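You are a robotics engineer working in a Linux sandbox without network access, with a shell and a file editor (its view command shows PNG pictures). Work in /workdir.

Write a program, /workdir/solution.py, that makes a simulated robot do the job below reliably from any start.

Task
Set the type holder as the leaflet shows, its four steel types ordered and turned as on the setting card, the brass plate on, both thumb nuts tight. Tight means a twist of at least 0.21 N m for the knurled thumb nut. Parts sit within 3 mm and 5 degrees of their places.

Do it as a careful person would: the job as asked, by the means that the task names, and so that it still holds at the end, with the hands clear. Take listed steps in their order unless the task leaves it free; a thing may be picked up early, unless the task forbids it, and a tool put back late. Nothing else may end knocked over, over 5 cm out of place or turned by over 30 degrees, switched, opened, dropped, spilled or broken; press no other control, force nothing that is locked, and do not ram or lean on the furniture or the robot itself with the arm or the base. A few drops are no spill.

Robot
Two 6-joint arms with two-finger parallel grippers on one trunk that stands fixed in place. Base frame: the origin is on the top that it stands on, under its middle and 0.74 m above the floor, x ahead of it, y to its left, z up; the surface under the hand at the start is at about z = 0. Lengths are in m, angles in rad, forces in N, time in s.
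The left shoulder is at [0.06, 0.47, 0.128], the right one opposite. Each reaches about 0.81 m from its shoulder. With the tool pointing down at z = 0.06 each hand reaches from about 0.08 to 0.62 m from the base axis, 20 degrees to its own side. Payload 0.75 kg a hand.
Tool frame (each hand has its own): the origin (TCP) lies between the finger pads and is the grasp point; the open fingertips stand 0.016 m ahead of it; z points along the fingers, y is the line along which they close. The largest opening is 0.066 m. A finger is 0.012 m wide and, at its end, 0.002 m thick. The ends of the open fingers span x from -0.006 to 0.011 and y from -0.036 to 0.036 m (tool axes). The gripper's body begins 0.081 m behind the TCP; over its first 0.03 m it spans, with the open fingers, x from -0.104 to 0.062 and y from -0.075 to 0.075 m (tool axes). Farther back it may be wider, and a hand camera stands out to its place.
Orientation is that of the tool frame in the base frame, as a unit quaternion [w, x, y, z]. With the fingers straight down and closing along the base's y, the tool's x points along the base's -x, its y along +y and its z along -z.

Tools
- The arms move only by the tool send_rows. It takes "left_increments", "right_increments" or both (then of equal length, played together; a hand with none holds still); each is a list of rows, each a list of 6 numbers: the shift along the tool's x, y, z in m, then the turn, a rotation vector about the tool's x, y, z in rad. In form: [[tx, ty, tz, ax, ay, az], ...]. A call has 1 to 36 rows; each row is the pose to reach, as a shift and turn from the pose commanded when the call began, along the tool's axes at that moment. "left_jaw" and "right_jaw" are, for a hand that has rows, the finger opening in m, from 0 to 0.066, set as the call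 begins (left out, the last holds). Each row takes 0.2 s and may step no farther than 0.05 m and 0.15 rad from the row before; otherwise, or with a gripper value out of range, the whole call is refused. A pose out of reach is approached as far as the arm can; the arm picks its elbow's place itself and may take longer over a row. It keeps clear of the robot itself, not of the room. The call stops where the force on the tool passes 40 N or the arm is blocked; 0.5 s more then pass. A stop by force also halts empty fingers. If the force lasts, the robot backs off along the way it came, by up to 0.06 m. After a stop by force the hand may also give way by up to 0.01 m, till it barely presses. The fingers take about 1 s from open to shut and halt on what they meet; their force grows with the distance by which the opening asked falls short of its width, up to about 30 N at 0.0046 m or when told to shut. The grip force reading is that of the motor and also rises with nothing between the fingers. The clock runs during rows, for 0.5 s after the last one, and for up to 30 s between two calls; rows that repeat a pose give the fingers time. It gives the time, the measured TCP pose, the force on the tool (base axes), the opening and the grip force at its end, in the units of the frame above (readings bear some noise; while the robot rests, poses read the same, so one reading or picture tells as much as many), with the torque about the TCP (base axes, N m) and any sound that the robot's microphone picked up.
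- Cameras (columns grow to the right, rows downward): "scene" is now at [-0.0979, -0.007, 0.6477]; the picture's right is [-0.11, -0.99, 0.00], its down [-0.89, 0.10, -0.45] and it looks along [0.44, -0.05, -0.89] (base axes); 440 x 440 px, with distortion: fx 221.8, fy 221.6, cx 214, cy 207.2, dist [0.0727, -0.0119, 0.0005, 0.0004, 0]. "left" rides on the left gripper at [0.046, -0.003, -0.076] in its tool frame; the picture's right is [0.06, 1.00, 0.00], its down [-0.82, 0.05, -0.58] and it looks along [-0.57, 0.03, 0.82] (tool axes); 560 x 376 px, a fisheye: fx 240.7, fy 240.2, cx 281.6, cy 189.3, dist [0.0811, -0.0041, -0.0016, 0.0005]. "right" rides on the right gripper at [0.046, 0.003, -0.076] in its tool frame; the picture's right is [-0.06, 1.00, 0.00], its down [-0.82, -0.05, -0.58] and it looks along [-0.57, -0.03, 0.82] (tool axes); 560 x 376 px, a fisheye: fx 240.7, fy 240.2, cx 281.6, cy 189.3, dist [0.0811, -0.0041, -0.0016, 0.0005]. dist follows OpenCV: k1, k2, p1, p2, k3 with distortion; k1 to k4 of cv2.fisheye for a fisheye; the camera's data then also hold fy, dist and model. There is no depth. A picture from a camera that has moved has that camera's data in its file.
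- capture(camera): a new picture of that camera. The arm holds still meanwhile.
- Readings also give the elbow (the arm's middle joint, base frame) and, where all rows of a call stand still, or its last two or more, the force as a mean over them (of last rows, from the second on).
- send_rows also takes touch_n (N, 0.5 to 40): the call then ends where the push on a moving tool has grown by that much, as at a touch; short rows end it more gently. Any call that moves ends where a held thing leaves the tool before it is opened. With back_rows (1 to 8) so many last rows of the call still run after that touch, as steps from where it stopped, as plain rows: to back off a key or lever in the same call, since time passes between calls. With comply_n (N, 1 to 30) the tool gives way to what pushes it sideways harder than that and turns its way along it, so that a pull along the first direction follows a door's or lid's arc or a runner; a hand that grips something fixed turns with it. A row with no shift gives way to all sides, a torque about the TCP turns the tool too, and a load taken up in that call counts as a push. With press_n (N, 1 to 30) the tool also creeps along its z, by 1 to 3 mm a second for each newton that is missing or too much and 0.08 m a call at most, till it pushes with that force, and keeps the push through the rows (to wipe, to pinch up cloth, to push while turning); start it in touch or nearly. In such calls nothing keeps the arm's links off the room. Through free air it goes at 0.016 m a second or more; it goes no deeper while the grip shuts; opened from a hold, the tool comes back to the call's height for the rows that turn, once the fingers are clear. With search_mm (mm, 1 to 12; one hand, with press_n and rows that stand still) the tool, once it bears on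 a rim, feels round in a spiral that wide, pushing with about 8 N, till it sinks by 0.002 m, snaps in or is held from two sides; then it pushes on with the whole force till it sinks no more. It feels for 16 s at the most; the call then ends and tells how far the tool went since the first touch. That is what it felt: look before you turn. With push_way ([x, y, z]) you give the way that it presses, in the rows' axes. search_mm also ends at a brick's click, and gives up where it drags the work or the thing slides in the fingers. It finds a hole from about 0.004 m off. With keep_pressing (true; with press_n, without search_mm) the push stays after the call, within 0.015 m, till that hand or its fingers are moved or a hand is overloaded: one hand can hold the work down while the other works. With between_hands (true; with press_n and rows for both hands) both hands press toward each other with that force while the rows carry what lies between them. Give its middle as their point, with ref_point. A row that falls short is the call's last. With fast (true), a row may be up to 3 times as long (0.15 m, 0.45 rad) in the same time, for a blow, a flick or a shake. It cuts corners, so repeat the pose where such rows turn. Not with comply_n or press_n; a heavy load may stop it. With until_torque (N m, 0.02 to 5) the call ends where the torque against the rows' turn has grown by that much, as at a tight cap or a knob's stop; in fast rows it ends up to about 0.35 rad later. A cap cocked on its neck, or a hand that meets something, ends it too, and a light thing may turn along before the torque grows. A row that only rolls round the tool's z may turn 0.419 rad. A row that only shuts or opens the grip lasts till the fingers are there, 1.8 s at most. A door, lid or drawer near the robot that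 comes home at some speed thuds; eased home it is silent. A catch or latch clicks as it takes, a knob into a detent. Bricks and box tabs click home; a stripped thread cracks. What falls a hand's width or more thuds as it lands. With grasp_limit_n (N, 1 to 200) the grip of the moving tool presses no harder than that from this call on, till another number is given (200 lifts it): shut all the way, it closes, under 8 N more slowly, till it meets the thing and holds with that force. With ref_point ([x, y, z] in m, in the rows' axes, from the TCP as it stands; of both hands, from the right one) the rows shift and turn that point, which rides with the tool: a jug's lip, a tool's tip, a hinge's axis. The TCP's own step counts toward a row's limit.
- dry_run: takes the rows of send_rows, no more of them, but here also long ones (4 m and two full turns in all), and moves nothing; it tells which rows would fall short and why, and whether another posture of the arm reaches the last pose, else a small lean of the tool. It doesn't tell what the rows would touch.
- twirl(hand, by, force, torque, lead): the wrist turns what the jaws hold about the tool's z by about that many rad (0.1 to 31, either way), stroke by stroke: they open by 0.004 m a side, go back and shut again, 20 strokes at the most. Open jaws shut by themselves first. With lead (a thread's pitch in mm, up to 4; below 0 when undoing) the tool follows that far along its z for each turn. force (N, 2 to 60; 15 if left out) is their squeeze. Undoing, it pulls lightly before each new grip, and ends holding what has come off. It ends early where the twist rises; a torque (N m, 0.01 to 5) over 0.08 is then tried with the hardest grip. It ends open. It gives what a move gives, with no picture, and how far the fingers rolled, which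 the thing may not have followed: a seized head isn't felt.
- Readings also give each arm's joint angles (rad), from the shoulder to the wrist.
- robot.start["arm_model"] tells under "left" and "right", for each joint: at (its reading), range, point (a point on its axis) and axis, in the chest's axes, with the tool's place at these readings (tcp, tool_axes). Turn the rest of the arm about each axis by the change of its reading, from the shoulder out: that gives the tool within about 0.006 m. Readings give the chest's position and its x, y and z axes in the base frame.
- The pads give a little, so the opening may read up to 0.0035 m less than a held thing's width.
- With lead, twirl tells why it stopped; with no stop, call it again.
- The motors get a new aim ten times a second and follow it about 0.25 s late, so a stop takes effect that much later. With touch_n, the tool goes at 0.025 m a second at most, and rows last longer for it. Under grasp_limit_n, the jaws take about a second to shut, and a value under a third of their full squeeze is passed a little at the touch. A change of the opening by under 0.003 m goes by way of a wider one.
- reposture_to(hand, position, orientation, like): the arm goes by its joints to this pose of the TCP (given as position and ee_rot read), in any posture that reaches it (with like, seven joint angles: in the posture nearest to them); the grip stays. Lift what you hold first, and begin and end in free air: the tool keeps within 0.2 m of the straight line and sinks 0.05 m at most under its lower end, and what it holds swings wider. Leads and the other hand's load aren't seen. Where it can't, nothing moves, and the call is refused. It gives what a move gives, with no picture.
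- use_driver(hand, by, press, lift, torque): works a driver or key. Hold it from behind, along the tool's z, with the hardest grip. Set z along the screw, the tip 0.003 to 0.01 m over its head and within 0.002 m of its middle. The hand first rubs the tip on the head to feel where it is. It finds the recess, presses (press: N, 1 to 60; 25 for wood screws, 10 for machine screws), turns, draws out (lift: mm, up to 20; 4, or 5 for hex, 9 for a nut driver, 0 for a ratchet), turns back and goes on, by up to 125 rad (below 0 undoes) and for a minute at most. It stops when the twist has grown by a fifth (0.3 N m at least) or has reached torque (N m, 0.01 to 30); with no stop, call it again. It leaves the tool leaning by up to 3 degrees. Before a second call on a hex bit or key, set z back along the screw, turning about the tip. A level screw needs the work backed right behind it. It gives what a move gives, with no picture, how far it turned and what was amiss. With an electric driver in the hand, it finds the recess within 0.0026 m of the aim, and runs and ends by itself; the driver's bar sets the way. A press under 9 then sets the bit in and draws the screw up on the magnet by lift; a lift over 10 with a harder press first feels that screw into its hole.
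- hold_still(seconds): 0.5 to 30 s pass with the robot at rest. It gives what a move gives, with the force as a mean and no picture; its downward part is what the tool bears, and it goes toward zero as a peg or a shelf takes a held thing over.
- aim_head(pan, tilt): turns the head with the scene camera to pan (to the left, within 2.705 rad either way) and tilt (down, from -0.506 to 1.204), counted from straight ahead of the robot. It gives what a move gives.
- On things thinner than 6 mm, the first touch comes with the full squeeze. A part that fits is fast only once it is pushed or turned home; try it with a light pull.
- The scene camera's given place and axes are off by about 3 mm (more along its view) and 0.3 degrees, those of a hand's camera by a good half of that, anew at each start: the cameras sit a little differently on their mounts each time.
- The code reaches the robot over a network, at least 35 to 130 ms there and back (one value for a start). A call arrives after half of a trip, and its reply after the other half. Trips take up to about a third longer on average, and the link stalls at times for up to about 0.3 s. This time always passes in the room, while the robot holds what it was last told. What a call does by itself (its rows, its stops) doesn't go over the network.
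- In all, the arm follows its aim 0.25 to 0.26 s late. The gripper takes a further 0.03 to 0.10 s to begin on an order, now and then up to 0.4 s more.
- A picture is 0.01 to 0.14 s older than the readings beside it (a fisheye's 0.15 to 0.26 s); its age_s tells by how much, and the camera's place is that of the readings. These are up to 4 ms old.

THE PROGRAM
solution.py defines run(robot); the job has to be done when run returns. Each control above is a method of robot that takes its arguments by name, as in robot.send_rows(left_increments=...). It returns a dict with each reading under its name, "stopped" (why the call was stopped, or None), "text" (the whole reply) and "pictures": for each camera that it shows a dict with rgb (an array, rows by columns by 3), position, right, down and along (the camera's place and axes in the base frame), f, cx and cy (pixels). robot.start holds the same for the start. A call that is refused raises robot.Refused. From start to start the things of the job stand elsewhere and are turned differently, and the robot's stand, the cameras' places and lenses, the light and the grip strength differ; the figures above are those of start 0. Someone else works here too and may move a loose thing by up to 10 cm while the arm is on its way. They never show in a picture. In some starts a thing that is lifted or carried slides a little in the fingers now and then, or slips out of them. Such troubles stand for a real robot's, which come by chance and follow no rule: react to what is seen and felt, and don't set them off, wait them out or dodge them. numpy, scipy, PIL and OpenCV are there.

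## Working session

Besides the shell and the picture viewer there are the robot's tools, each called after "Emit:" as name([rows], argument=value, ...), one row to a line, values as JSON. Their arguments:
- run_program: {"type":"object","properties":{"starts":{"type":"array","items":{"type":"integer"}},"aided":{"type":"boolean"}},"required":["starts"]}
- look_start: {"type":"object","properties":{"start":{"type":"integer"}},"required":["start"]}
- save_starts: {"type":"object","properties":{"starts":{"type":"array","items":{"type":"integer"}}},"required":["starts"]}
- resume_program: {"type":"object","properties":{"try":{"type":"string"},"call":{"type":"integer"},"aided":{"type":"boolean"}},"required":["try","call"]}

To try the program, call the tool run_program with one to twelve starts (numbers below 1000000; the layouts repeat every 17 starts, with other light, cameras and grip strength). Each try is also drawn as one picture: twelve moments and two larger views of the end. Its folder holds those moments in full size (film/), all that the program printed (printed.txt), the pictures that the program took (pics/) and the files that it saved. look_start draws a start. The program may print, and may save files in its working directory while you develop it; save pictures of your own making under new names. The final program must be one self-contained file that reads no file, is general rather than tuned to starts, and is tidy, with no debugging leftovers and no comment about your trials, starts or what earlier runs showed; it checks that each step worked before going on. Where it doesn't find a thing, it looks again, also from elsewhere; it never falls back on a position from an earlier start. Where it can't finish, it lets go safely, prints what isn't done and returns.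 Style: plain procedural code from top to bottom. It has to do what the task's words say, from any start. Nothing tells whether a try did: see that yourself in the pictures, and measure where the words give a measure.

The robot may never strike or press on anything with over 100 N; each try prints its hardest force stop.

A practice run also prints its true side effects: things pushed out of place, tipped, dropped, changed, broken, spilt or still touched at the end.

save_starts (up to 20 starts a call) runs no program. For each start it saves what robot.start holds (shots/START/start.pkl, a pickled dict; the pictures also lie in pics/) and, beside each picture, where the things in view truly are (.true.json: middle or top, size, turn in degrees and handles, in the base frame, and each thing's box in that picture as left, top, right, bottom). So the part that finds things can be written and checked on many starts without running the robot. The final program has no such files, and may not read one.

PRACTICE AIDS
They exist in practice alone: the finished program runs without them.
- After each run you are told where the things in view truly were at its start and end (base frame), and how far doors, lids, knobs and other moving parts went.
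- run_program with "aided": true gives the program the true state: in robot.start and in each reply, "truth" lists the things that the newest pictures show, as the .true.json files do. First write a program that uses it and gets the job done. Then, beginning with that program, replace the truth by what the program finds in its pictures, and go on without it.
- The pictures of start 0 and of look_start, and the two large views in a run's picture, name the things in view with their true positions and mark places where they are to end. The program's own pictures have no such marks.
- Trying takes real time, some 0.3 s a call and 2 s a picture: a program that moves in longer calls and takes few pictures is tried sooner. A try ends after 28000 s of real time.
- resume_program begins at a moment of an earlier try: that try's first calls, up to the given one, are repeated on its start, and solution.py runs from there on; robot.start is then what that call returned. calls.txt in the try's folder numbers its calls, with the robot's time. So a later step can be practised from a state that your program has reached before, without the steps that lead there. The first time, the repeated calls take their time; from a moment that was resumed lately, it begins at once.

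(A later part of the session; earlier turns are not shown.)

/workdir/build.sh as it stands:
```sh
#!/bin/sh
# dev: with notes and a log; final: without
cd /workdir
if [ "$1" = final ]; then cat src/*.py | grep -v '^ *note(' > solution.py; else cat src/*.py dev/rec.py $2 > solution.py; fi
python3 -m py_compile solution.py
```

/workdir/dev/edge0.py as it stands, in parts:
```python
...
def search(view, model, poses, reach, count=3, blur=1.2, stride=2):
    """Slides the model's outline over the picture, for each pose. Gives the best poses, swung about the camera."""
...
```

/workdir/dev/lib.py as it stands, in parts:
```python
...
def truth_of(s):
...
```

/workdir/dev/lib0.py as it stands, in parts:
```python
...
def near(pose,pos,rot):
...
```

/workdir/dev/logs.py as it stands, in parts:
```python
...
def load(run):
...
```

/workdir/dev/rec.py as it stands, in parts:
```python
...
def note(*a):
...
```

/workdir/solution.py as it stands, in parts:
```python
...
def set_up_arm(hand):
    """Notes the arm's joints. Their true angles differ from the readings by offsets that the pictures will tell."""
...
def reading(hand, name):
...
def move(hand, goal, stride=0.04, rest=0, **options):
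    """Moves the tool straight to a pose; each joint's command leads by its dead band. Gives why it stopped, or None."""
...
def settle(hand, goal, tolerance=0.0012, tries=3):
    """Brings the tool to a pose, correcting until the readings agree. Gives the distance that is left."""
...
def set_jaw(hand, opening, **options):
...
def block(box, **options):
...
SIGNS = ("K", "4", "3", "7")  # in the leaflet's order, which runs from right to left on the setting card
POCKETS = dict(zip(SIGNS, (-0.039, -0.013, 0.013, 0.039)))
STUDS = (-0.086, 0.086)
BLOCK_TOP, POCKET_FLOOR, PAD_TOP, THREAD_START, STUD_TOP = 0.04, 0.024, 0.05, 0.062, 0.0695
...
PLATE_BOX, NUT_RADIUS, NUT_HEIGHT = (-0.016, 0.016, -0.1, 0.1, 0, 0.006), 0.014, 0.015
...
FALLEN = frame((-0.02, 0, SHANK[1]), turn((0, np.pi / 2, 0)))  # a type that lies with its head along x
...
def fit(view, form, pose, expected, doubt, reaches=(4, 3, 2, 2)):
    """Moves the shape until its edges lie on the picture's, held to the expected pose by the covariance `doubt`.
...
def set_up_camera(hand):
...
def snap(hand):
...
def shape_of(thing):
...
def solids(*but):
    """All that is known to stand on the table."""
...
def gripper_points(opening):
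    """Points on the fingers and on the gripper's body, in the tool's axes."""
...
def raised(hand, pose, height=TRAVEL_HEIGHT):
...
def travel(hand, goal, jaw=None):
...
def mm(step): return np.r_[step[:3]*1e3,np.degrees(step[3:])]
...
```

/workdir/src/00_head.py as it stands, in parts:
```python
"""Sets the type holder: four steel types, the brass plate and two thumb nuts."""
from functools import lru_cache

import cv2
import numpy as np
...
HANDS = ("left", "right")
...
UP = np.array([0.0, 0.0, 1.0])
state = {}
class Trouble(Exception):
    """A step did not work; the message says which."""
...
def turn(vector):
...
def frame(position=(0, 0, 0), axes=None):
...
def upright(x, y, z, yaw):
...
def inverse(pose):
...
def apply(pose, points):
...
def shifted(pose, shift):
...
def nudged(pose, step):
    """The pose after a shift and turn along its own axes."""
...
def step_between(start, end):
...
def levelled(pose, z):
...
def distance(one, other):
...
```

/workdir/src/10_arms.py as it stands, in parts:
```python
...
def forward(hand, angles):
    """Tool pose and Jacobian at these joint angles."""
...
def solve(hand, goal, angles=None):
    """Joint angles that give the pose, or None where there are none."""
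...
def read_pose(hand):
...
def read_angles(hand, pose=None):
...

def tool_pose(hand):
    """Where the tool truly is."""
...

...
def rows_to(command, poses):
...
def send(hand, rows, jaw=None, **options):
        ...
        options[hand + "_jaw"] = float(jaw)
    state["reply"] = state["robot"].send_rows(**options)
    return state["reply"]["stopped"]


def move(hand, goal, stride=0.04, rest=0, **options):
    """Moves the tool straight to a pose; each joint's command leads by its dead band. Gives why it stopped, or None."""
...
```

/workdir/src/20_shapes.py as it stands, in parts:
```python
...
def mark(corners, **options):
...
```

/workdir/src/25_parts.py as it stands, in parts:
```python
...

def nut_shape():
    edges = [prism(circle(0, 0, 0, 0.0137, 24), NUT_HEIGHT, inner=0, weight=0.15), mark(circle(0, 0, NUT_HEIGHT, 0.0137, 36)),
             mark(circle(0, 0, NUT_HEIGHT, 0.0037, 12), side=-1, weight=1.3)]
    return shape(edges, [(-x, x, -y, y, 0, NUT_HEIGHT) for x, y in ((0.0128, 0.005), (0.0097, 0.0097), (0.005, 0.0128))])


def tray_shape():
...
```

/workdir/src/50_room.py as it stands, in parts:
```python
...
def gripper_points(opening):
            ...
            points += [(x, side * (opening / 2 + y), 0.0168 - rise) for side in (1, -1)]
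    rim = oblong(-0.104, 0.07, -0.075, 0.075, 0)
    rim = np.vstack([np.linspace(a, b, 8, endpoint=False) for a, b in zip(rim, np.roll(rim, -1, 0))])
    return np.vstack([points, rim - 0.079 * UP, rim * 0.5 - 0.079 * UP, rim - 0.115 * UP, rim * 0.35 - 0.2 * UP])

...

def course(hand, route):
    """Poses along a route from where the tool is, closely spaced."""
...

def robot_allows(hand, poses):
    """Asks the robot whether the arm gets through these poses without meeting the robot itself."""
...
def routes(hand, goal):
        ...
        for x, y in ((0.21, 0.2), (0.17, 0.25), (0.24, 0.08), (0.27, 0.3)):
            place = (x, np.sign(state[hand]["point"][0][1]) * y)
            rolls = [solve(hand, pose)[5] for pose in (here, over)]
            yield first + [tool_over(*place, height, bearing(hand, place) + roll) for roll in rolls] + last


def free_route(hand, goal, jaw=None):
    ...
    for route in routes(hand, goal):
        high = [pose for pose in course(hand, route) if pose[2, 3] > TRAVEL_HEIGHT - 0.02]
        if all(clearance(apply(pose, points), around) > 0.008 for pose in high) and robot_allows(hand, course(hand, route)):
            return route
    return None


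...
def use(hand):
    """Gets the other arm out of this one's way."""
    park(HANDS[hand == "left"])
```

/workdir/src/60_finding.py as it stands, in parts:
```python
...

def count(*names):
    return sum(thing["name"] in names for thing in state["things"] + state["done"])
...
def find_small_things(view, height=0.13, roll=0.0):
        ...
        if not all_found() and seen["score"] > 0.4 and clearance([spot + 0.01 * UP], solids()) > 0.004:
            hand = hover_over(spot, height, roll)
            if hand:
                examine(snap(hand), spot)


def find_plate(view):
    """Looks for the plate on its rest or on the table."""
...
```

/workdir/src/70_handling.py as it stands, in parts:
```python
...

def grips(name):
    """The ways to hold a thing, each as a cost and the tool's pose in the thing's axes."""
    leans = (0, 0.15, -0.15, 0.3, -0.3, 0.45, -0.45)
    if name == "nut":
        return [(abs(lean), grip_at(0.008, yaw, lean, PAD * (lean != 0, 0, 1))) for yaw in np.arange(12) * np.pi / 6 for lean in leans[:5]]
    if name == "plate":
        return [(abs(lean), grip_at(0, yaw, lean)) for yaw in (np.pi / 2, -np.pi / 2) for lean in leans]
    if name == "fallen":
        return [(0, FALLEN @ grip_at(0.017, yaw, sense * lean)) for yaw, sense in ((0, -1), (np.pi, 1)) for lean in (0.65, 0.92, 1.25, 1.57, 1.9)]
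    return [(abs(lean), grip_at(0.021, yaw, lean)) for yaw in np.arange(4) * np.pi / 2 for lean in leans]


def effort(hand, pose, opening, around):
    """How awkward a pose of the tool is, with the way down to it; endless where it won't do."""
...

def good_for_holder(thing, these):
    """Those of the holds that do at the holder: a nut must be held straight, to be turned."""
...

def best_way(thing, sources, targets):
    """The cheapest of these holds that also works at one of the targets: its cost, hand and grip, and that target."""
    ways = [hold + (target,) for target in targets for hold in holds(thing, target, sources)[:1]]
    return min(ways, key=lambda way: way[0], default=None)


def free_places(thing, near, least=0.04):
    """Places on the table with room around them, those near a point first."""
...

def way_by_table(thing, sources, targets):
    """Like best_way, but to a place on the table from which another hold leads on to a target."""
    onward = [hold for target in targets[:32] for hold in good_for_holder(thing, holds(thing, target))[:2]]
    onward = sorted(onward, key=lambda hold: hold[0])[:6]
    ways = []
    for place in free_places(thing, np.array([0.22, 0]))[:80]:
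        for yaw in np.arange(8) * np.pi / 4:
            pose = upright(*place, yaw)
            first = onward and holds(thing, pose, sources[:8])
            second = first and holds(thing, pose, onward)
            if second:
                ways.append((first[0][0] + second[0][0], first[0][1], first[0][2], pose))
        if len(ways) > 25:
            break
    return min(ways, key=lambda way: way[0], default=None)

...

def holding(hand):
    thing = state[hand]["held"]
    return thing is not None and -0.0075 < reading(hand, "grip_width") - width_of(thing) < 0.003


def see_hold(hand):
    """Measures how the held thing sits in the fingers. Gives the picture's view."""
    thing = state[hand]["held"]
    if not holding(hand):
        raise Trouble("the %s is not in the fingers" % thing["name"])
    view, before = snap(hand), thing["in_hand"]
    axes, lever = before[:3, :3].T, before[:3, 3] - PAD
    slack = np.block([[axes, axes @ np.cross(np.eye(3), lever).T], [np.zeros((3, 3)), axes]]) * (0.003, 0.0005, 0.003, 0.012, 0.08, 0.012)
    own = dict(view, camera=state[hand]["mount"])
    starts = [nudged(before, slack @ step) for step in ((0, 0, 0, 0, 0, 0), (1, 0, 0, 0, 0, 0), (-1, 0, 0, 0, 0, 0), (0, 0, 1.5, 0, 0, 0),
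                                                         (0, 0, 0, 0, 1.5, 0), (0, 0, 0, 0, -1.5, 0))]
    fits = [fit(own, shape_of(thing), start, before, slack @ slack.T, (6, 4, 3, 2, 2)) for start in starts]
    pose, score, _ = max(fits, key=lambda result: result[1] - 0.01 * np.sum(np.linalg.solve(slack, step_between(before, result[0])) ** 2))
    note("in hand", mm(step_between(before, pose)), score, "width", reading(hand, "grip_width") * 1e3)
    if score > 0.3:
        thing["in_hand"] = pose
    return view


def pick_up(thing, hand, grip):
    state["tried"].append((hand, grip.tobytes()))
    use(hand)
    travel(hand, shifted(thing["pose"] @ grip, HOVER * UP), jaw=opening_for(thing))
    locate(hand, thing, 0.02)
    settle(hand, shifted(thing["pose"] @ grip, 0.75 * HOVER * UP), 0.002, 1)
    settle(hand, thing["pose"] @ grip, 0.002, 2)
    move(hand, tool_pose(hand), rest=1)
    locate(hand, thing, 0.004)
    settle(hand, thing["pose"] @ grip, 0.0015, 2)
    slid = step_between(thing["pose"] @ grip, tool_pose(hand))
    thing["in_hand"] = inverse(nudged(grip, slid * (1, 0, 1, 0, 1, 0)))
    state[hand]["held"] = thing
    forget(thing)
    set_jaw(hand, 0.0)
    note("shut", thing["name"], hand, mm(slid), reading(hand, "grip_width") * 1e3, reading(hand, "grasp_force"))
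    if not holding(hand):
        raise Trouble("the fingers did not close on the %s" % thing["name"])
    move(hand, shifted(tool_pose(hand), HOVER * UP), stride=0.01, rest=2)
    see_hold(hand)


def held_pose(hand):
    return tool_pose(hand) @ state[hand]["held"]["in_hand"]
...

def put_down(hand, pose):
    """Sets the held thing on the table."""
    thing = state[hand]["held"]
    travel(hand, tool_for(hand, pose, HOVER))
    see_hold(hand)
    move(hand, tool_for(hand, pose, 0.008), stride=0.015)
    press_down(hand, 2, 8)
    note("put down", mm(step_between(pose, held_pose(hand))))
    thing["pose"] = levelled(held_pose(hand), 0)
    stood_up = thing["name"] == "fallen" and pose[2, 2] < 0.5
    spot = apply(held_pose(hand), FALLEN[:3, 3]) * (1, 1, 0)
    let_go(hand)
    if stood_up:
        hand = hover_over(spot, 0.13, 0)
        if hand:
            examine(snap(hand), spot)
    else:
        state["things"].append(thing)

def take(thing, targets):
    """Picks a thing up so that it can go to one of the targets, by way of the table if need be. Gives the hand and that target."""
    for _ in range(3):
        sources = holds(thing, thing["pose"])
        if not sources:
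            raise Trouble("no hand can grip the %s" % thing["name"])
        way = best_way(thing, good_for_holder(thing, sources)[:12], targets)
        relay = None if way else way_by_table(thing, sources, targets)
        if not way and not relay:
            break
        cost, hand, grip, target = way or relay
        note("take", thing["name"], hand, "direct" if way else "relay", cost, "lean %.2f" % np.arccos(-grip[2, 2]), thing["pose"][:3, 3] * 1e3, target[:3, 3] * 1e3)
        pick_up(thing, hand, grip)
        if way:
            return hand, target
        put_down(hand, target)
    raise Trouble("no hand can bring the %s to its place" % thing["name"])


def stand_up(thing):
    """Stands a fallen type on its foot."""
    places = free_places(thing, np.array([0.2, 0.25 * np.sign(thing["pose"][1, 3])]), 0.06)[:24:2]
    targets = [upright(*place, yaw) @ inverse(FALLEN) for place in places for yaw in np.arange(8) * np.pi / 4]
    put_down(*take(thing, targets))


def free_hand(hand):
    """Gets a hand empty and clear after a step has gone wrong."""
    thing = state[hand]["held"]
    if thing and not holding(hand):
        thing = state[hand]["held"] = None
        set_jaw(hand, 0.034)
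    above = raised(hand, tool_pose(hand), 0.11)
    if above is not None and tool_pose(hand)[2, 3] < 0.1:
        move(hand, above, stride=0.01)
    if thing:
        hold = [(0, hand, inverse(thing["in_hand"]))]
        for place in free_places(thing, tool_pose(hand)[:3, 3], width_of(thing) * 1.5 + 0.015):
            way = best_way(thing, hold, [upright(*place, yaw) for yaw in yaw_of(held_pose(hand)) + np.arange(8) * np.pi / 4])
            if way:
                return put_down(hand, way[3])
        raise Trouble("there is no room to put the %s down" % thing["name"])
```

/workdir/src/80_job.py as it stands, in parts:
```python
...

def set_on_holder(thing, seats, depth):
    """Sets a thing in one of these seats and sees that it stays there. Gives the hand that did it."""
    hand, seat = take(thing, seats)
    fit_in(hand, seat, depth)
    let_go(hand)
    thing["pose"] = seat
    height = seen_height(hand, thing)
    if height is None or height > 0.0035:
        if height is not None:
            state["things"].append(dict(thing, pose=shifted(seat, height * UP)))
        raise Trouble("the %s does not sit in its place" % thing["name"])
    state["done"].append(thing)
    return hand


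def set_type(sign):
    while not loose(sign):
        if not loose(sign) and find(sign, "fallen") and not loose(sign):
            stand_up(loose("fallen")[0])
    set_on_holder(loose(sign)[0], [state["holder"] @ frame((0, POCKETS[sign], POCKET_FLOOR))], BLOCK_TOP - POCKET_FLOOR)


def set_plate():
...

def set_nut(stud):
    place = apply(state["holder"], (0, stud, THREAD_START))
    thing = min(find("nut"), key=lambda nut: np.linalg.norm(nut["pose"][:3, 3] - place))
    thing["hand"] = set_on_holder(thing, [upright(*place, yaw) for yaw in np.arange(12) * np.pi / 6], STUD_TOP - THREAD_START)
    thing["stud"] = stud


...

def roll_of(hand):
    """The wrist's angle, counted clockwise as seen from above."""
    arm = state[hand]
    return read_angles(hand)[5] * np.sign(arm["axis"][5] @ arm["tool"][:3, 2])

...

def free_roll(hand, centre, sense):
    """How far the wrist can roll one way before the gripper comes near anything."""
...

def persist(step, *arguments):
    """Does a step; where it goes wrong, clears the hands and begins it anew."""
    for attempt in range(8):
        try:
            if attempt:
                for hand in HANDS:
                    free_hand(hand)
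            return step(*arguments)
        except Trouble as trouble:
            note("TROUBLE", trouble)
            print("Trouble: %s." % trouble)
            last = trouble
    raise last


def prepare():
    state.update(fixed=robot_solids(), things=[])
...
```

View /workdir/v/a.png

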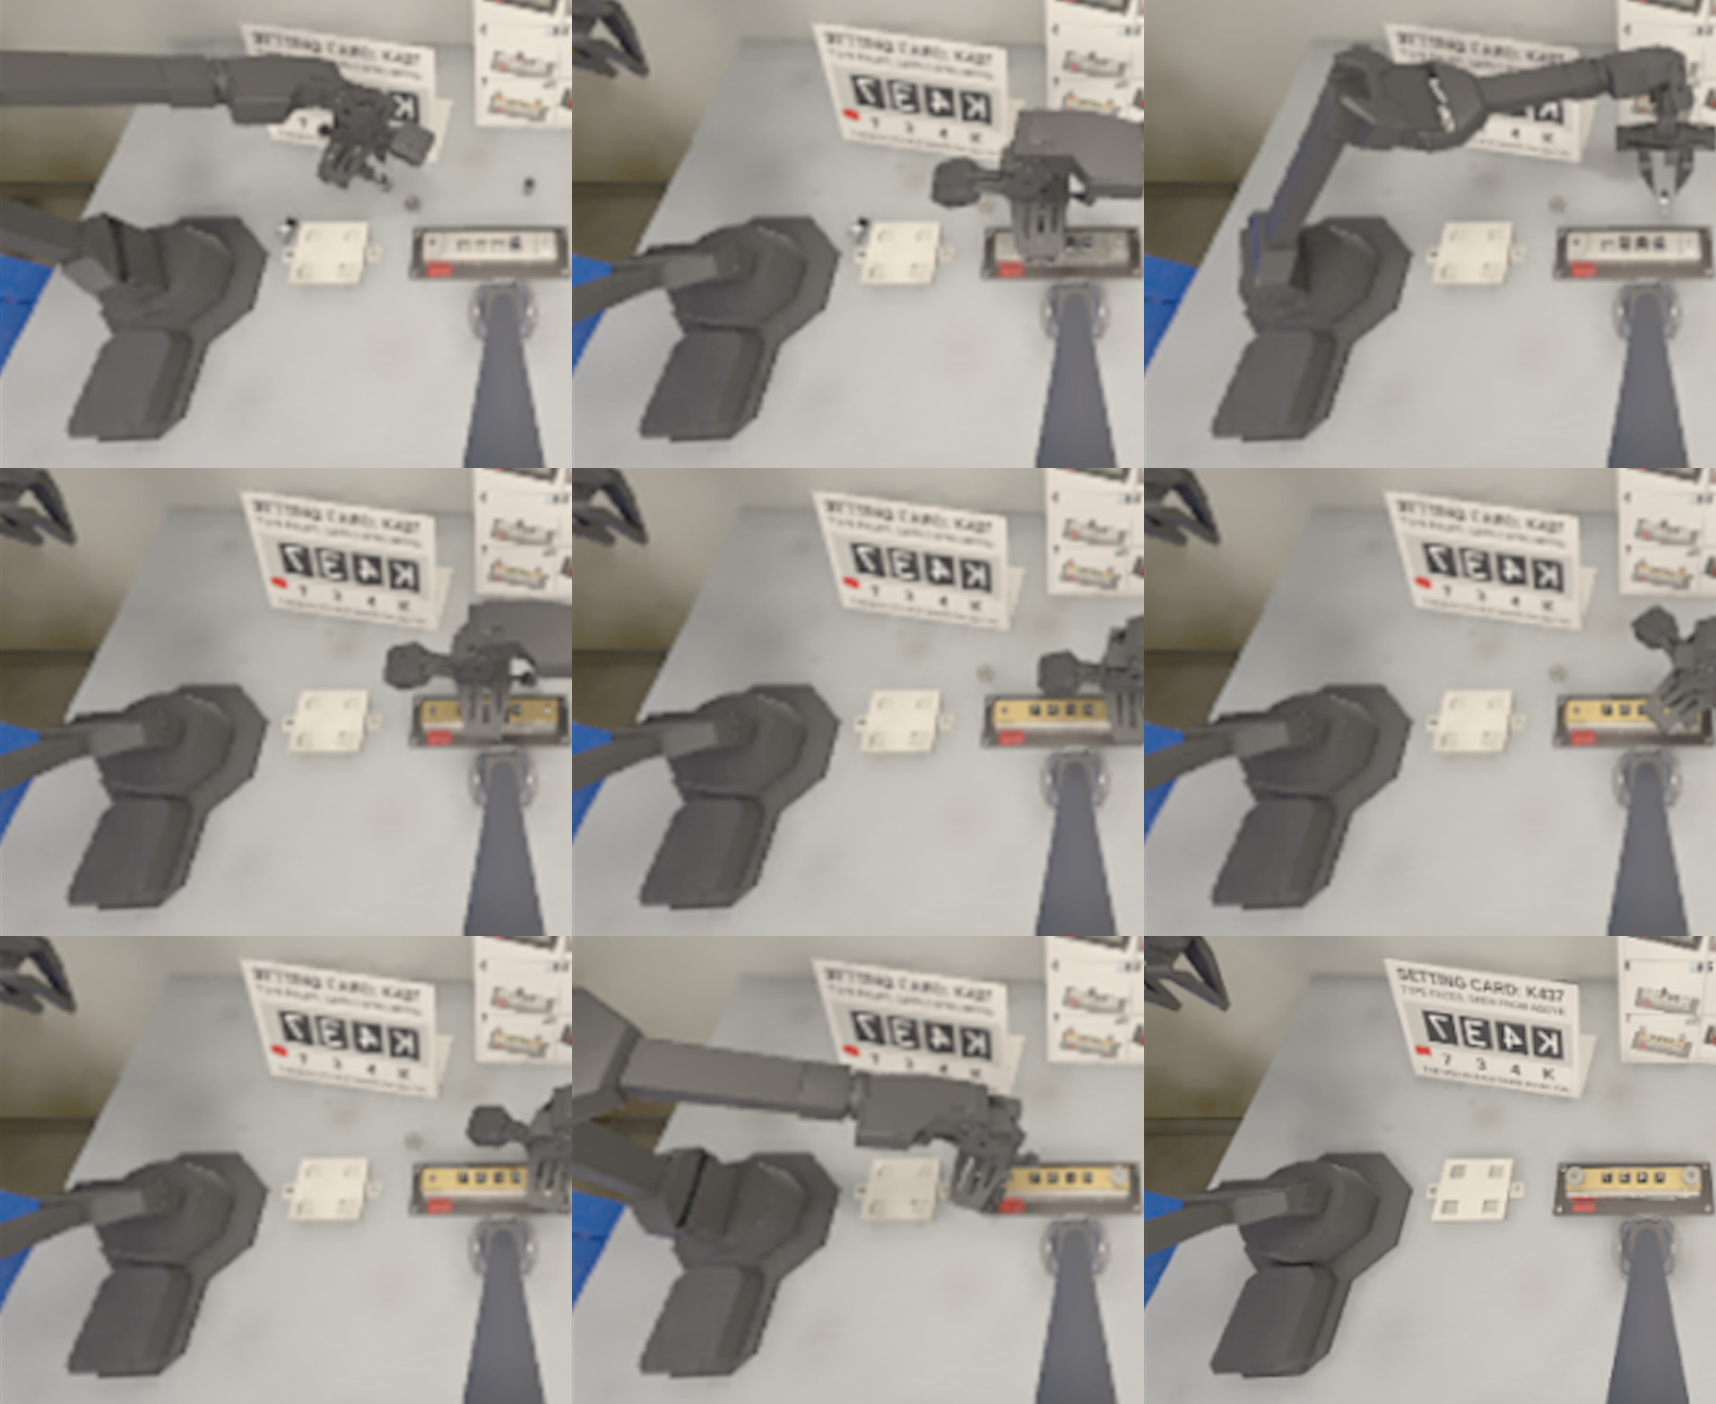

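```bash
cd /workdir; cp -r src data/src_017; python3 - <<'E'
import re
def sub(f,a,b,n=1):
    s=open('src/'+f).read(); assert s.count(a)>=1,(f,a); open('src/'+f,'w').write(s.replace(a,b) if n==0 else s.replace(a,b,n))
def fn(f,name,new):
    s=open('src/'+f).read(); m=re.search(r'^def %s\(.*?(?=^\S|\Z)'%name,s.replace('\r',''),re.S|re.M); 
    m=re.search(r'^def %s\([^\n]*\n(?:(?:[ \t][^\n]*)?\n)*'%name,s,re.M); assert m,name
    tail='\n\n' 
    open('src/'+f,'w').write(s[:m.start()]+(new.strip('\n')+'\n'+tail if new else '')+s[m.end():])
open('dev/ed.py','w').write('''import re
def sub(f,a,b,n=1):
    s=open('/workdir/src/'+f).read(); assert s.count(a)>=1,(f,a); open('/workdir/src/'+f,'w').write(s.replace(a,b) if n==0 else s.replace(a,b,n))
def fn(f,name,new):
    s=open('/workdir/src/'+f).read()
    m=re.search(r'^def %s\\([^\\n]*\\n(?:(?:[ \\t][^\\n]*)?\\n)*'%name,s,re.M); assert m,name
    open('/workdir/src/'+f,'w').write(s[:m.start()]+(new.strip('\\n')+'\\n\\n\\n' if new else '')+s[m.end():])
''')
E
ls src; python3 - <<'E'
exec(open('/workdir/dev/ed.py').read())
fn('25_parts.py','nut_shape','''
def nut_shape():
    edges = [prism(circle(0, 0, 0.0033, 0.01375, 24), 0.0145, inner=0, weight=0.5), mark(circle(0, 0, NUT_HEIGHT, 0.0133, 36)),
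             mark(circle(0, 0, NUT_HEIGHT, 0.00415, 16), weight=1.5)]
    return shape(edges, [(-x, x, -y, y, 0.0033, NUT_HEIGHT) for x, y in ((0.0122, 0.0047), (0.0093, 0.0093), (0.0047, 0.0122))])
''')
sub('10_arms.py','''    state["reply"] = state["robot"].send_rows(**options)
''','''    try:
        state["reply"] = state["robot"].send_rows(**options)
    except state["robot"].Refused as refusal:
        raise Trouble("a move was refused (%s)" % refusal)
''')
sub('10_arms.py','''def tool_pose(hand):''','''def roll_in(hand, angles):
    """The wrist's angle in a posture, counted clockwise as seen from above."""
    arm = state[hand]
    return angles[5] * np.sign(arm["axis"][5] @ arm["tool"][:3, 2])


def tool_pose(hand):''')
sub('50_room.py','''    rim = oblong(-0.104, 0.07, -0.075, 0.075, 0)
    rim = np.vstack([np.linspace(a, b, 8, endpoint=False) for a, b in zip(rim, np.roll(rim, -1, 0))])
''','''    rim = np.array([(-0.104, 0.03, 0), (-0.035, 0.075, 0), (0.035, 0.075, 0), (0.07, 0.03, 0)])
    rim = np.vstack([rim, rim[::-1] * (1, -1, 1)])
    rim = np.vstack([np.linspace(a, b, 4, endpoint=False) for a, b in zip(rim, np.roll(rim, -1, 0))])
''')
sub('50_room.py','''def course(hand, route):''','''def rolled(hand, point, roll):
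    """The tool's pose at a point, pointing down, with the wrist at that angle."""
    return tool_over(*point, bearing(hand, point) - roll)


def course(hand, route):''')
fn('50_room.py','robot_allows','''
def objection(hand, poses):
    """What the robot has against the arm going through these poses; empty where it has nothing."""
    poses = [poses[i] for i in np.unique(np.linspace(0, len(poses) - 1, 36).round().astype(int))]
    angles, read = read_angles(hand) + state[hand]["offset"], []
    for pose in poses:
        angles = solve(hand, pose, angles)
        if angles is None:
            return "out of reach"
        read.append(forward(hand, angles - state[hand]["offset"])[0])
    try:
        text = state["robot"].dry_run(**{hand + "_increments": rows_to(read_pose(hand), read)})["text"]
    except state["robot"].Refused as refusal:
        return str(refusal)
    note("dry run:", len(poses), text[28:150]) if "fall short" in text else 0
    return text if "fall short" in text else ""
''')
sub('50_room.py','''            place = (x, np.sign(state[hand]["point"][0][1]) * y)
            rolls = [solve(hand, pose)[5] for pose in (here, over)]
            yield first + [tool_over(*place, height, bearing(hand, place) + roll) for roll in rolls] + last
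''','''            place = (x, np.sign(state[hand]["point"][0][1]) * y, height)
            yield first + [rolled(hand, place, roll_in(hand, angles)) for angles in (read_angles(hand), solve(hand, over))] + last
''')
sub('50_room.py','''        high = [pose for pose in course(hand, route) if pose[2, 3] > TRAVEL_HEIGHT - 0.02]
        if all(clearance(apply(pose, points), around) > 0.008 for pose in high) and robot_allows(hand, course(hand, route)):
            return route
    return None
''','''        poses = course(hand, route)
        if all(clearance(apply(pose, points), around) > 0.008 for pose in poses if pose[2, 3] > TRAVEL_HEIGHT - 0.02):
            against = objection(hand, poses)
            if not against:
                return route
            if "no clear posture" in against:
                break
    return None
''')
sub('50_room.py','''    park(HANDS[hand == "left"])
''','''    park(HANDS[hand == "left"])


def can_get_to(hand, pose):
    """Whether the robot lets the tool come down to a pose, with a little to spare."""
    use(hand)
    deeper = shifted(pose, -0.006 * UP)
    return posture(hand, deeper, 0.4) is not None and free_route(hand, deeper) is not None
''')
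E
sed -n 1,5p src/50_room.py; cat dev/t2.py | head -40; ls -t dev | head
```

```text
00_head.py
10_arms.py
20_shapes.py
25_parts.py
30_vision.py
40_looking.py
50_room.py
60_finding.py
70_handling.py
80_job.py
# ---------------------------------------------------------------- room to move

TRAVEL_HEIGHT = 0.14
OPEN = 0.05

exec(open('/workdir/dev/lib0.py').read()); exec(open('/workdir/dev/param.py').read())
T0=dict(sw=.009,sz=.026,hw=.007,hz=.041)
def type_m(d):
    g=type('o',(),d); sh=(-g.sw,g.sw,-g.sw,g.sw,0,g.sz); hd=(-g.hw,g.hw,-g.hw,g.hw,g.sz,g.hz)
    def m(eye): return np.vstack([box_edges(sh,eye,0,.5,spacing=.00213),box_edges(hd,eye,-1,.5,spacing=.00213)]),[sh,hd]
    return m
_,fits=pickle.load(open('/workdir/v/holder.pkl','rb')); fits={(r,i):T for r,i,T in fits}
items=[]; m=type_m(T0); mh=holder_m(H1)
for run,H in (('005_start0',upright(.25,-.03,0,0)),('005_start4',upright(.3,.07,0,0))):
    tr=json.load(open(f'/workdir/shots/{run[9:]}/pics/000_scene.true.json'))['things'][:4] if (json:=__import__('json')) else 0
    corr={}
    for v in iter_views(run):
        h=v['hand']
        if (run,v['i']) in fits:
            T=fits[run,v['i']]; v['camera']=H@inverse(T)@v['camera']; corr[h]=(H@inverse(T))[:3,:3]; tight=True
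        elif v['tag']=='steel type':
            c=v['tool'][:3,3]; v['camera']=frame(c-corr[h]@c,corr[h])@v['camera']; tight=False
        else: continue
        for k,t in enumerate(tr):
            P=upright(*t['centre'][:2],0,np.radians(t['yaw']+90)); c=apply(inverse(v['camera'])@P,[0,0,.02])
            if np.linalg.norm(c)>.2 or not unmasked(v,project(v,apply(inverse(v['camera'])@P,[(x,y,z) for x in (-.012,.012) for y in (-.012,.012) for z in (0,.043)]))).all(): continue
            cs=search(v,m,[P@upright(0,0,z,0) for z in (-.005,0,.005)],16,1,stride=1)
            T,s=fit([v],m,cs[0][1],near(P,.01,.01),(4,3,2,2))
            vv={a:b for a,b in v.items() if not isinstance(a,tuple)}; vv['k']=k
            if s>.4: items.append([[vv],T,near(P,.003 if tight else .01,.006 if tight else .012)])
print(len(items))
d=param_fit(type_m,T0,items,['sz','hw','hz'],(3,3,3,2,2,2),verbose=False)
d=param_fit(type_m,d,items,['sw','sz','hw','hz'],(2,2,2),verbose=False); m=type_m(d)
mont([overlay(it[0][0],[(m,it[1])],3,35,it[0][0]['i']) for it in items[:27]],9,'/workdir/v/a.png')
g=(np.arange(160)-79.5)*1e-4; B,A=np.meshgrid(-g,g,indexing='ij'); acc=[[] for _ in range(4)]
for (v,),T,_ in items:
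    loc=inverse(v['camera'])@T; eye=inverse(loc)[:3,3]-[0,0,.043]
    if unit(eye)[2]<.8: continue
    im=sample(v['grey'],project(v,apply(loc,np.dstack([B,-A,0*A+.043])))); acc[v['k']].append(im/np.percentile(im[20:-20,20:-20],95))
out=[np.clip(np.mean(a,0)*230,0,255).astype(np.uint8) for a in acc]; print([len(a) for a in acc]); np.save('/workdir/v/glyphs.npy',np.array(out))
mont(out,4,'/workdir/v/b.png',2.5)
ed.py
ex6.py
n.sh
lib.py
rec.py
play.py
ex5.py
replay.py
ex4.py
ex3.py
```

```bash
cd /workdir; python3 - <<'E'
exec(open('/workdir/dev/ed.py').read())
f='70_handling.py'
sub('00_head.py','from functools import lru_cache\n','from functools import lru_cache\nfrom itertools import islice\n')
fn(f,'grips','''
def grips(name):
    """The ways to hold a thing, each as a cost and the tool's pose in the thing's axes."""
    leans = (0, 0.15, -0.15, 0.3, -0.3, 0.45, -0.45)
    if name == "nut":
        return [(abs(lean), grip_at(0.008, yaw, lean)) for yaw in np.arange(12) * np.pi / 6 for lean in (0, 0.25, -0.25, 0.5, -0.5)]
    if name == "plate":
        return [(abs(lean) + 40 * height, grip_at(height + 0.006 * abs(lean), yaw, lean))
                for yaw in (np.pi / 2, -np.pi / 2) for lean in leans for height in (0, 0.0045)]
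    if name == "fallen":
        return [(0, FALLEN @ grip_at(0.017, yaw, sense * lean)) for yaw, sense in ((0, -1), (np.pi, 1)) for lean in (0.65, 0.92, 1.25, 1.57, 1.9)]
    return [(abs(lean), grip_at(0.021, yaw, lean)) for yaw in np.arange(4) * np.pi / 2 for lean in leans]
''')
fn(f,'grip_at','''
def grip_at(height, yaw, lean):
    return tool_over(0, 0, height, yaw) @ frame(axes=turn((0, lean, 0))) @ frame(-PAD)
''')
fn(f,'holds','''
def tried_before(hand, pose):
    """A cost for holds like those that have already failed in this step."""
    return sum(0.3 * np.exp(-3 * np.sum(step_between(other, pose)[3:] ** 2)) for used, other in state["tried"] if used == hand)


def holds(thing, pose, among=None):
    """The hands and grips that can hold a thing at a pose, the handiest first, each with its cost."""
    around = [solid for solid in solids(thing) if distance(solid[0], pose) < 0.45]
    if among is None:
        among = [(cost + tried_before(hand, pose @ grip), hand, grip) for hand in HANDS for cost, grip in grips(thing["name"])]
    found = [(cost + effort(hand, pose @ grip, opening_for(thing), around), hand, grip) for cost, hand, grip in among]
    return sorted((hold for hold in found if hold[0] < np.inf), key=lambda hold: hold[0])
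''')
fn(f,'good_for_holder','')
fn(f,'best_way','''
def best_way(thing, sources, targets):
    """The cheapest of these holds that also works at one of the targets: its cost, hand and grip, and that target."""
    ways = sorted((hold + (target,) for target in targets for hold in holds(thing, target, sources)), key=lambda way: way[0])
    return next((way for way in ways if can_get_to(way[1], way[3] @ way[2])), None)
''')
fn(f,'free_places','''
def free_poses(thing, near, least=0.025):
    """For place after place on the table, those near a point first, the poses that leave room around the thing."""
    around, points = solids(thing), shape_of(thing)["edges"][::9, :3]
    places = [np.array([x, y, 0]) for x in np.arange(0.09, 0.43, 0.03) for y in np.arange(-0.36, 0.37, 0.03)]
    places.sort(key=lambda place: np.linalg.norm(place[:2] - near[:2]) + 3 * max(0, 0.07 - clearance([place + 0.005 * UP], around)))
    for place in places:
        poses = [upright(*place, yaw) for yaw in np.arange(8) * np.pi / 4]
        poses = [pose for pose in poses if clearance(apply(pose, points), around) > least]
        if poses:
            yield poses
''')
fn(f,'way_by_table','''
def way_by_table(thing, sources, targets):
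    """Like best_way, but to a place on the table from which another hold leads on to a target."""
    onward = sorted((hold for target in targets[:32] for hold in holds(thing, target)[:2]), key=lambda hold: hold[0])[:6]
    ways = []
    for poses in islice(free_poses(thing, np.array([0.22, 0])), 80):
        for pose in poses:
            first = onward and holds(thing, pose, sources)
            second = first and holds(thing, pose, onward)
            if second:
                ways.append((first[0][0] + second[0][0], first[0][1], first[0][2], pose))
        if len(ways) > 25:
            break
    return next((way for way in sorted(ways, key=lambda way: way[0]) if can_get_to(way[1], way[3] @ way[2])), None)
''')
fn(f,'holding','''
def holding(hand):
    return state[hand]["held"] is not None and reading(hand, "grip_width") > 0.004
''')
fn(f,'see_hold','''
def see_hold(hand):
    """Measures how the held thing sits in the fingers. Gives the picture's view."""
    thing = state[hand]["held"]
    if not holding(hand):
        raise Trouble("the %s has slipped out of the fingers" % thing["name"])
    view, before = snap(hand), thing["in_hand"]
    own = dict(view, camera=state[hand]["mount"])
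    axes, lever = before[:3, :3].T, before[:3, 3] - PAD
    slack = np.block([[axes, axes @ np.cross(np.eye(3), lever).T], [np.zeros((3, 3)), axes]]) * (0.003, 0.0005, 0.003, 0.012, 0.08, 0.012)
    steps = [(0, 0, 0), (1, 0, 0), (-1, 0, 0), (0, 1.5, 0), (0, 0, 1.5), (0, 0, -1.5)]
    farther = [(x, z, tilt) for x in (-2, 0, 2) for z in (-1.5, 1.5, 3) for tilt in (-5, -2.5, 0, 2.5, 5)]
    for steps, caution in ((steps, 0.01), (farther + steps, 0.003)):
        fits = [fit(own, shape_of(thing), nudged(before, slack @ (x, 0, z, 0, tilt, 0)), before, slack @ slack.T, (6, 4, 3, 2, 2)) for x, z, tilt in steps]
        pose, score, _ = max(fits, key=lambda result: result[1] - caution * np.sum(np.linalg.solve(slack, step_between(before, result[0])) ** 2))
        note("in hand", mm(step_between(before, pose)), score, "width", reading(hand, "grip_width") * 1e3)
        if score > 0.47:
            break
    if score > 0.3:
        thing["in_hand"] = pose
    return view
''')
fn(f,'pick_up','''
def pick_up(thing, hand, grip):
    state["tried"].append((hand, thing["pose"] @ grip))
    use(hand)
    travel(hand, shifted(thing["pose"] @ grip, HOVER * UP), jaw=opening_for(thing))
    locate(hand, thing, 0.02)
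    settle(hand, shifted(thing["pose"] @ grip, 0.75 * HOVER * UP), 0.002, 1)
    settle(hand, thing["pose"] @ grip, 0.002, 2)
    move(hand, tool_pose(hand), rest=1)
    locate(hand, thing, 0.004)
    if settle(hand, thing["pose"] @ grip, 0.0015, 2) > 0.003 and settle(hand, thing["pose"] @ grip, 0.003, 3) > 0.005:
        raise Trouble("the fingers do not get around the %s" % thing["name"])
    slid = step_between(thing["pose"] @ grip, tool_pose(hand))
    thing["in_hand"] = inverse(nudged(grip, slid * (1, 0, 1, 0, 1, 0)))
    forget(thing)
    width = set_jaw(hand, 0.0)
    note("shut", thing["name"], hand, mm(slid), width * 1e3, reading(hand, "grasp_force"))
    if not -0.004 < width - width_of(thing) < 0.003:
        raise Trouble("the fingers did not close on the %s" % thing["name"])
    state[hand]["held"] = thing
    move(hand, shifted(tool_pose(hand), HOVER * UP), stride=0.01, rest=2)
    see_hold(hand)
''')
fn(f,'put_down','''
def put_down(hand, pose):
    """Sets the held thing on the table; a fallen type that is stood up by this is read afresh."""
    thing = state[hand]["held"]
    travel(hand, tool_for(hand, pose, HOVER))
    see_hold(hand)
    move(hand, tool_for(hand, pose, 0.01), stride=0.015)
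    press_down(hand, 2, 8)
    note("put down", mm(step_between(pose, held_pose(hand))))
    thing["pose"] = levelled(held_pose(hand), pose[2, 3])
    foot = apply(held_pose(hand), FALLEN[:3, 3]) * (1, 1, 0)
    let_go(hand)
    if pose[2, 2] > 0.5:
        state["things"].append(thing)
    else:
        look_at(foot)
''')
fn(f,'take','''
def take(thing, targets):
    """Picks a thing up so that it can go to one of the targets, by way of the table if need be. Gives the hand and that target."""
    for _ in range(3):
        sources = list(islice((hold for hold in holds(thing, thing["pose"]) if can_get_to(hold[1], thing["pose"] @ hold[2])), 10))
        if not sources:
            raise Trouble("no hand can grip the %s" % thing["name"])
        way = best_way(thing, sources, targets)
        relay = None if way else way_by_table(thing, sources, targets)
        if not way and not relay:
            break
        _, hand, grip, target = way or relay
        note("take", thing["name"], hand, "direct" if way else "relay", (way or relay)[0], "lean %.2f" % np.arccos(-grip[2, 2]), thing["pose"][:3, 3] * 1e3, target[:3, 3] * 1e3)
        pick_up(thing, hand, grip)
        if way:
            return hand, target
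        put_down(hand, target)
    raise Trouble("no hand can bring the %s to its place" % thing["name"])
''')
fn(f,'stand_up','''
def stand_up(thing):
    """Stands a fallen type on its foot."""
    places = islice(free_poses(thing, np.array([0.2, 0.25 * np.sign(thing["pose"][1, 3])]), 0.038), 0, 24, 2)
    put_down(*take(thing, [pose @ inverse(FALLEN) for poses in places for pose in poses]))
''')
fn(f,'free_hand','''
def free_hand(hand):
    """Gets a hand empty and clear after a step has gone wrong."""
    if not holding(hand):
        state[hand]["held"] = None
        if reading(hand, "grasp_force") > 5:
            set_jaw(hand, reading(hand, "grip_width") + 0.014)
    above = raised(hand, tool_pose(hand), 0.11)
    if above is not None and tool_pose(hand)[2, 3] < 0.1:
        move(hand, above, stride=0.01)
    thing = state[hand]["held"]
    if thing:
        hold = [(0, hand, inverse(thing["in_hand"]))]
        back = [[thing["pose"]]] if thing["pose"][2, 3] < POCKET_FLOOR else []
        for poses in chain(back, free_poses(thing, tool_pose(hand)[:3, 3])):
            way = best_way(thing, hold, [shifted(pose, 0.005 * UP) for pose in poses])
            if way:
                return put_down(hand, shifted(way[3], -0.005 * UP))
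        raise Trouble("there is no room to put the %s down" % thing["name"])
''')
sub('00_head.py','import islice','import chain, islice')
f='60_finding.py'
sub(f,'''def count(*names):''','''def look_at(spot, height=0.13, roll=0.0):
    hand = hover_over(spot, height, roll)
    if hand:
        examine(snap(hand), spot)


def count(*names):''')
sub(f,'''            hand = hover_over(spot, height, roll)
            if hand:
                examine(snap(hand), spot)


def find_plate''','''            look_at(spot, height, roll)


def find_plate''')
f='80_job.py'
fn(f,'fit_in','''
def is_in(hand, seat, depth):
    """Whether the held thing is well below the rim, in the middle of its seat and upright."""
    off = inverse(seat) @ held_pose(hand)
    return off[2, 3] < min(0.007, depth - 0.003) and np.hypot(*off[:2, 3]) < 0.004 and off[2, 2] > np.cos(0.14)


def fit_in(hand, seat, depth):
    """Brings the held thing over its seat, which lies that deep under a rim, and feels it in."""
    name = state[hand]["held"]["name"]
    travel(hand, tool_for(hand, seat, STUD_TOP + 0.012 - seat[2, 3]))
    see_holder(see_hold(hand), 0.012)
    for attempt in range(5):
        if posture(hand, tool_for(hand, seat), 0.4) is None or held_pose(hand)[2, 2] < np.cos(0.5):
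            break
        settle(hand, tool_for(hand, seat, depth + 0.008), 0.001, 2)
        move(hand, tool_pose(hand), rest=1)
        see_holder(see_hold(hand), 0.004)
        note("off", mm(step_between(seat, held_pose(hand))))
        settle(hand, tool_for(hand, seat, depth + 0.004), 0.0008)
        note("settled", mm(step_between(seat, held_pose(hand))))
        move(hand, tool_for(hand, seat, depth - 0.006), stride=0.002)
        note("lowered", mm(step_between(seat, held_pose(hand))), reading(hand, "wrist_force"))
        if height_over(hand, seat) < depth - 0.003:
            move(hand, tool_for(hand, seat, -0.001), stride=0.003, rest=1)
        elif name != "nut" or attempt % 2:
            press_down(hand, 6, search_mm=3 if name == "nut" else 4)
        note("after", mm(step_between(seat, held_pose(hand))), reading(hand, "wrist_force"))
        see_holder(see_hold(hand), 0.004)
        note("seen after", mm(step_between(seat, held_pose(hand))))
        if is_in(hand, seat, depth):
            return
        move(hand, shifted(tool_pose(hand), (depth + 0.012 - height_over(hand, seat)) * UP), stride=0.005)
    raise Trouble("the %s does not go in" % name)
''')
fn(f,'set_on_holder','''
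def set_on_holder(thing, seats, depth):
    """Sets a thing in one of these seats and sees that it stays there."""
    hand, seat = take(thing, seats)
    fit_in(hand, seat, depth)
    let_go(hand)
    thing["pose"] = seat
    height = seen_height(hand, thing)
    if height is None or height > 0.0045:
        if height is not None:
            state["things"].append(dict(thing, pose=shifted(seat, height * UP)))
        raise Trouble("the %s does not sit in its place" % thing["name"])
    state["done"].append(thing)
''')
fn(f,'set_type','''
def set_type(sign):
    for _ in SIGNS:
        if find(sign, "fallen") and not loose(sign):
            stand_up(loose("fallen")[0])
    set_on_holder(find(sign)[0], [state["holder"] @ frame((0, POCKETS[sign], POCKET_FLOOR))], BLOCK_TOP - POCKET_FLOOR)
''')
fn(f,'set_nut','''
def set_nut(stud):
    place = apply(state["holder"], (0, stud, THREAD_START))
    thing = min(find("nut"), key=lambda nut: np.linalg.norm(nut["pose"][:3, 3] - place))
    set_on_holder(thing, [upright(*place, yaw) for yaw in np.arange(12) * np.pi / 6], STUD_TOP - THREAD_START)
''')
fn(f,'roll_of','''
def roll_of(hand):
    return roll_in(hand, read_angles(hand))
''')
fn(f,'rolled','')
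fn(f,'free_roll','''
def free_rolls(hand, centre):
    """The longest run of wrist angles at which the gripper over a nut keeps clear of everything."""
    points, runs = gripper_points(TURNING_JAW), [[]]
    for roll in np.arange(-2.7, 2.71, 0.15):
        pose = rolled(hand, centre, roll)
        if posture(hand, pose) is not None and clearance(apply(pose, points[points[:, 2] < -0.03]), solids()) > 0.018:
            runs[-1].append(roll)
        else:
            runs.append([])
    return max(runs, key=len)


def allowed_roll(hand, centre, rolls):
    """How far along these wrist angles the robot lets the hand roll."""
    while len(rolls) > 1 and objection(hand, [rolled(hand, centre, roll) for roll in rolls]):
        rolls = rolls[:max(1, len(rolls) - 2)]
    return rolls[-1]


def hand_over_nut(centre):
    """Takes the hand with the more room over a nut. Gives that hand and the wrist angles between which it can turn."""
    room = {hand: free_rolls(hand, centre) for hand in HANDS}
    hand = max(HANDS, key=lambda hand: min(len(room[hand]), 24) - 10 * [used for used, _ in state["tried"]].count(hand)
               - 20 * np.linalg.norm(tool_pose(hand)[:3, 3] - centre))
    rolls, middle = room[hand], len(room[hand]) // 2
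    state["tried"].append((hand, frame(centre)))
    if len(rolls) < 6:
        raise Trouble("there is no room to turn the nut")
    use(hand)
    travel(hand, rolled(hand, centre + HOVER * UP, rolls[middle]), TURNING_JAW)
    return hand, allowed_roll(hand, centre, rolls[middle::-1]), allowed_roll(hand, centre, rolls[middle:])
''')
fn(f,'tighten','''
def tighten():
    """Runs the nut that was put on last down its stud, stroke by stroke, until it holds the twist."""
    nut = state["done"][-1]
    centre = np.r_[nut["pose"][:2, 3], NUT_SEAT + 0.023]
    hand, first, last = hand_over_nut(centre)
    note("rolls", hand, first, last)
    frictions, turned, tight = [0.1], 0.0, False
    while not tight and turned < 60 and last - first > 0.7:
        if roll_to(hand, first, 0.3):
            raise Trouble("the open fingers met something")
        if not turned:
            move(hand, rolled(hand, centre + 0.015 * UP, first), rest=2)
            see_holder(snap(hand), 0.008)
        settle(hand, rolled(hand, centre, first), 0.0015, 2)
        if abs(set_jaw(hand, 0.0) - 2 * NUT_RADIUS + 0.0015) > 0.003:
            raise Trouble("the fingers did not close on the nut")
        while not tight and roll_of(hand) < last - 0.1:
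            stopped = roll_to(hand, last, 0.08, until_torque=0.12)
            note("stroke", roll_of(hand), reading(hand, "ft_torque")[2], (tool_pose(hand)[:3, 3] - centre) * 1e3, reading(hand, "wrist_force"), stopped and stopped[:70])
            if not stopped:
                frictions.append(reading(hand, "ft_torque")[2])
                break
            if "torque" not in stopped:
                raise Trouble("turning the nut was stopped (%s)" % stopped)
            tight = twist_home(hand, last + 0.1, max(0.08, np.median(frictions)))
        turned += roll_of(hand) - first
        set_jaw(hand, TURNING_JAW)
        move(hand, frame(centre + (HOVER if tight else 0.007) * UP, tool_pose(hand)[:3, :3]), stride=0.01, rest=2 * tight)
    note("tightened", tight, turned)
    seated = dict(nut, pose=levelled(nut["pose"], NUT_SEAT))
    height = seen_height(hand, seated) if tight else None
    if height is None or height > 0.0025:
        raise Trouble("the nut is not tight on the plate")
    nut.update(seated)
''')
fn(f,'persist','''
def persist(step, *arguments):
    """Does a step; where it goes wrong, clears the hands and begins it anew. Tells whether it got done."""
    state["tried"] = []
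    for attempt in range(8):
        try:
            if attempt:
                for hand in HANDS:
                    free_hand(hand)
            step(*arguments)
            return True
        except Trouble as trouble:
            note("TROUBLE", trouble)
            print("Trouble: %s." % trouble)
    return False
''')
fn(f,'run','''
def withdraw():
    for hand in HANDS:
        free_hand(hand)
    for hand in HANDS:
        park(hand)


def run(robot):
    cv2.setNumThreads(1)
    state.update(robot=robot, reply=robot.start, fixed=[], things=[], done=[])
    for hand in HANDS:
        set_up_arm(hand)
        set_up_camera(hand)
    steps = [("finding the parts", prepare)] + [("setting the type " + sign, set_type, sign) for sign in SIGNS]
    steps.append(("putting the plate on", set_plate))
    for stud, side in zip(STUDS, ("right", "left")):
        steps += [("putting the %s nut on" % side, set_nut, stud), ("tightening the %s nut" % side, tighten)]
    while steps and persist(*steps[0][1:]):
        steps.pop(0)
    if not persist(withdraw):
        steps.append(("taking the hands away",))
    print("Not done: %s." % ", ".join(step[0] for step in steps) if steps else "Done.")
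''')
E
grep -n "seen_height\|def see_holder" -A0 src/80_job.py; grep -n 'free_places\|robot_allows\|good_for' src/*; ./build.sh dev; python3 -m pyflakes solution.py 2>&1 | head
```

```text
11:def see_holder(view, reach, *others):
--
64:def seen_height(hand, thing):
--
83:    height = seen_height(hand, thing)
--
210:    height = seen_height(hand, seated) if tight else None
python3.13: No module named pyflakes
```

```bash
cd /workdir; python3 - <<'E'
exec(open('/workdir/dev/ed.py').read())
sub('70_handling.py','''        put_down(hand, target)
    raise Trouble("no hand can bring''','''        put_down(hand, target)
        state["tried"].pop()
    raise Trouble("no hand can bring''')
E
./build.sh dev; ls runs | tr '\n' ' '; cat > /tmp/a.py <<'E'
exec(open('/workdir/dev/lib.py').read())
import pickle,glob
np.set_printoptions(precision=2)
def old():
    edges = [prism(circle(0, 0, 0, 0.0137, 24), NUT_HEIGHT, inner=0, weight=0.15), mark(circle(0, 0, NUT_HEIGHT, 0.0137, 36)),
             mark(circle(0, 0, NUT_HEIGHT, 0.0037, 12), side=-1, weight=1.3)]
    return shape(edges, [(-x, x, -y, y, 0, NUT_HEIGHT) for x, y in ((0.0128, 0.005), (0.0097, 0.0097), (0.005, 0.0128))])
new=SHAPES['nut']; o=old()
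for d in sorted(glob.glob('runs/007*')+glob.glob('runs/017*')):
    if not os.path.exists(d+'/log.pkl'): continue
    L=pickle.load(open(d+'/log.pkl','rb')); s=int(d.split('start')[1])
    p=next((r['pictures']['scene'] for n,kw,r in L if n=='capture' and kw['camera']=='scene'),None)
    if p is None: continue
    v=view_of(p,camera_of(p)); T=truth_of(s); out=[]
    for N in T['nuts']:
        for m in (o,new):
            SHAPES['nut']=m
            r=small_thing_at(v,N[:3,3]+(.006,.006,0),0.024,('nut',)); out.append('%.2f/%2.0f'%(r['score'],distance(r['pose'],N)*1e3))
        out.append('|')
    print(d,*out)
E
python3 /tmp/a.py
```

```text
002_start1 003_start0 004_start0 005_start0 005_start4 006_start0 006_start10 006_start2 006_start3 007_start17 007_start18 007_start19 007_start20 007_start21 007_start22 007_start23 007_start24 007_start25 008_start0 009_start2 009_start3 010_start2 010_start3 011_start3 012_start2 012_start3 013_start2 014_start2 015_start2 016_start2 017_start0 017_start3 017_start5 017_start8 runs/007_start17 0.59/ 3 0.57/12 | 0.52/ 4 0.51/ 7 |
runs/007_start18 0.58/13 0.60/13 | 0.63/13 0.64/13 |
runs/007_start19 0.57/10 0.57/ 8 | 0.65/ 9 0.64/ 9 |
runs/007_start20 0.46/ 6 0.54/ 7 | 0.55/ 2 0.56/ 2 |
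runs/007_start21 0.67/ 9 0.67/ 9 | 0.57/ 7 0.55/ 5 |
runs/007_start22 0.70/ 6 0.69/ 6 | 0.46/13 0.47/19 |
runs/007_start23 0.49/14 0.51/14 | 0.47/32 0.51/ 7 |
runs/007_start24 0.32/14 0.48/ 4 | 0.47/ 8 0.49/ 6 |
runs/007_start25 0.69/ 6 0.66/ 5 | 0.65/ 9 0.62/ 9 |
runs/017_start0 0.71/ 1 0.71/ 2 | 0.70/ 1 0.70/ 1 |
runs/017_start3 0.60/ 2 0.54/10 | 0.64/ 3 0.67/ 3 |
runs/017_start5 0.68/ 7 0.67/ 7 | 0.64/ 8 0.64/ 8 |
runs/017_start8 0.60/ 6 0.60/ 6 | 0.54/ 7 0.57/ 7 |
```

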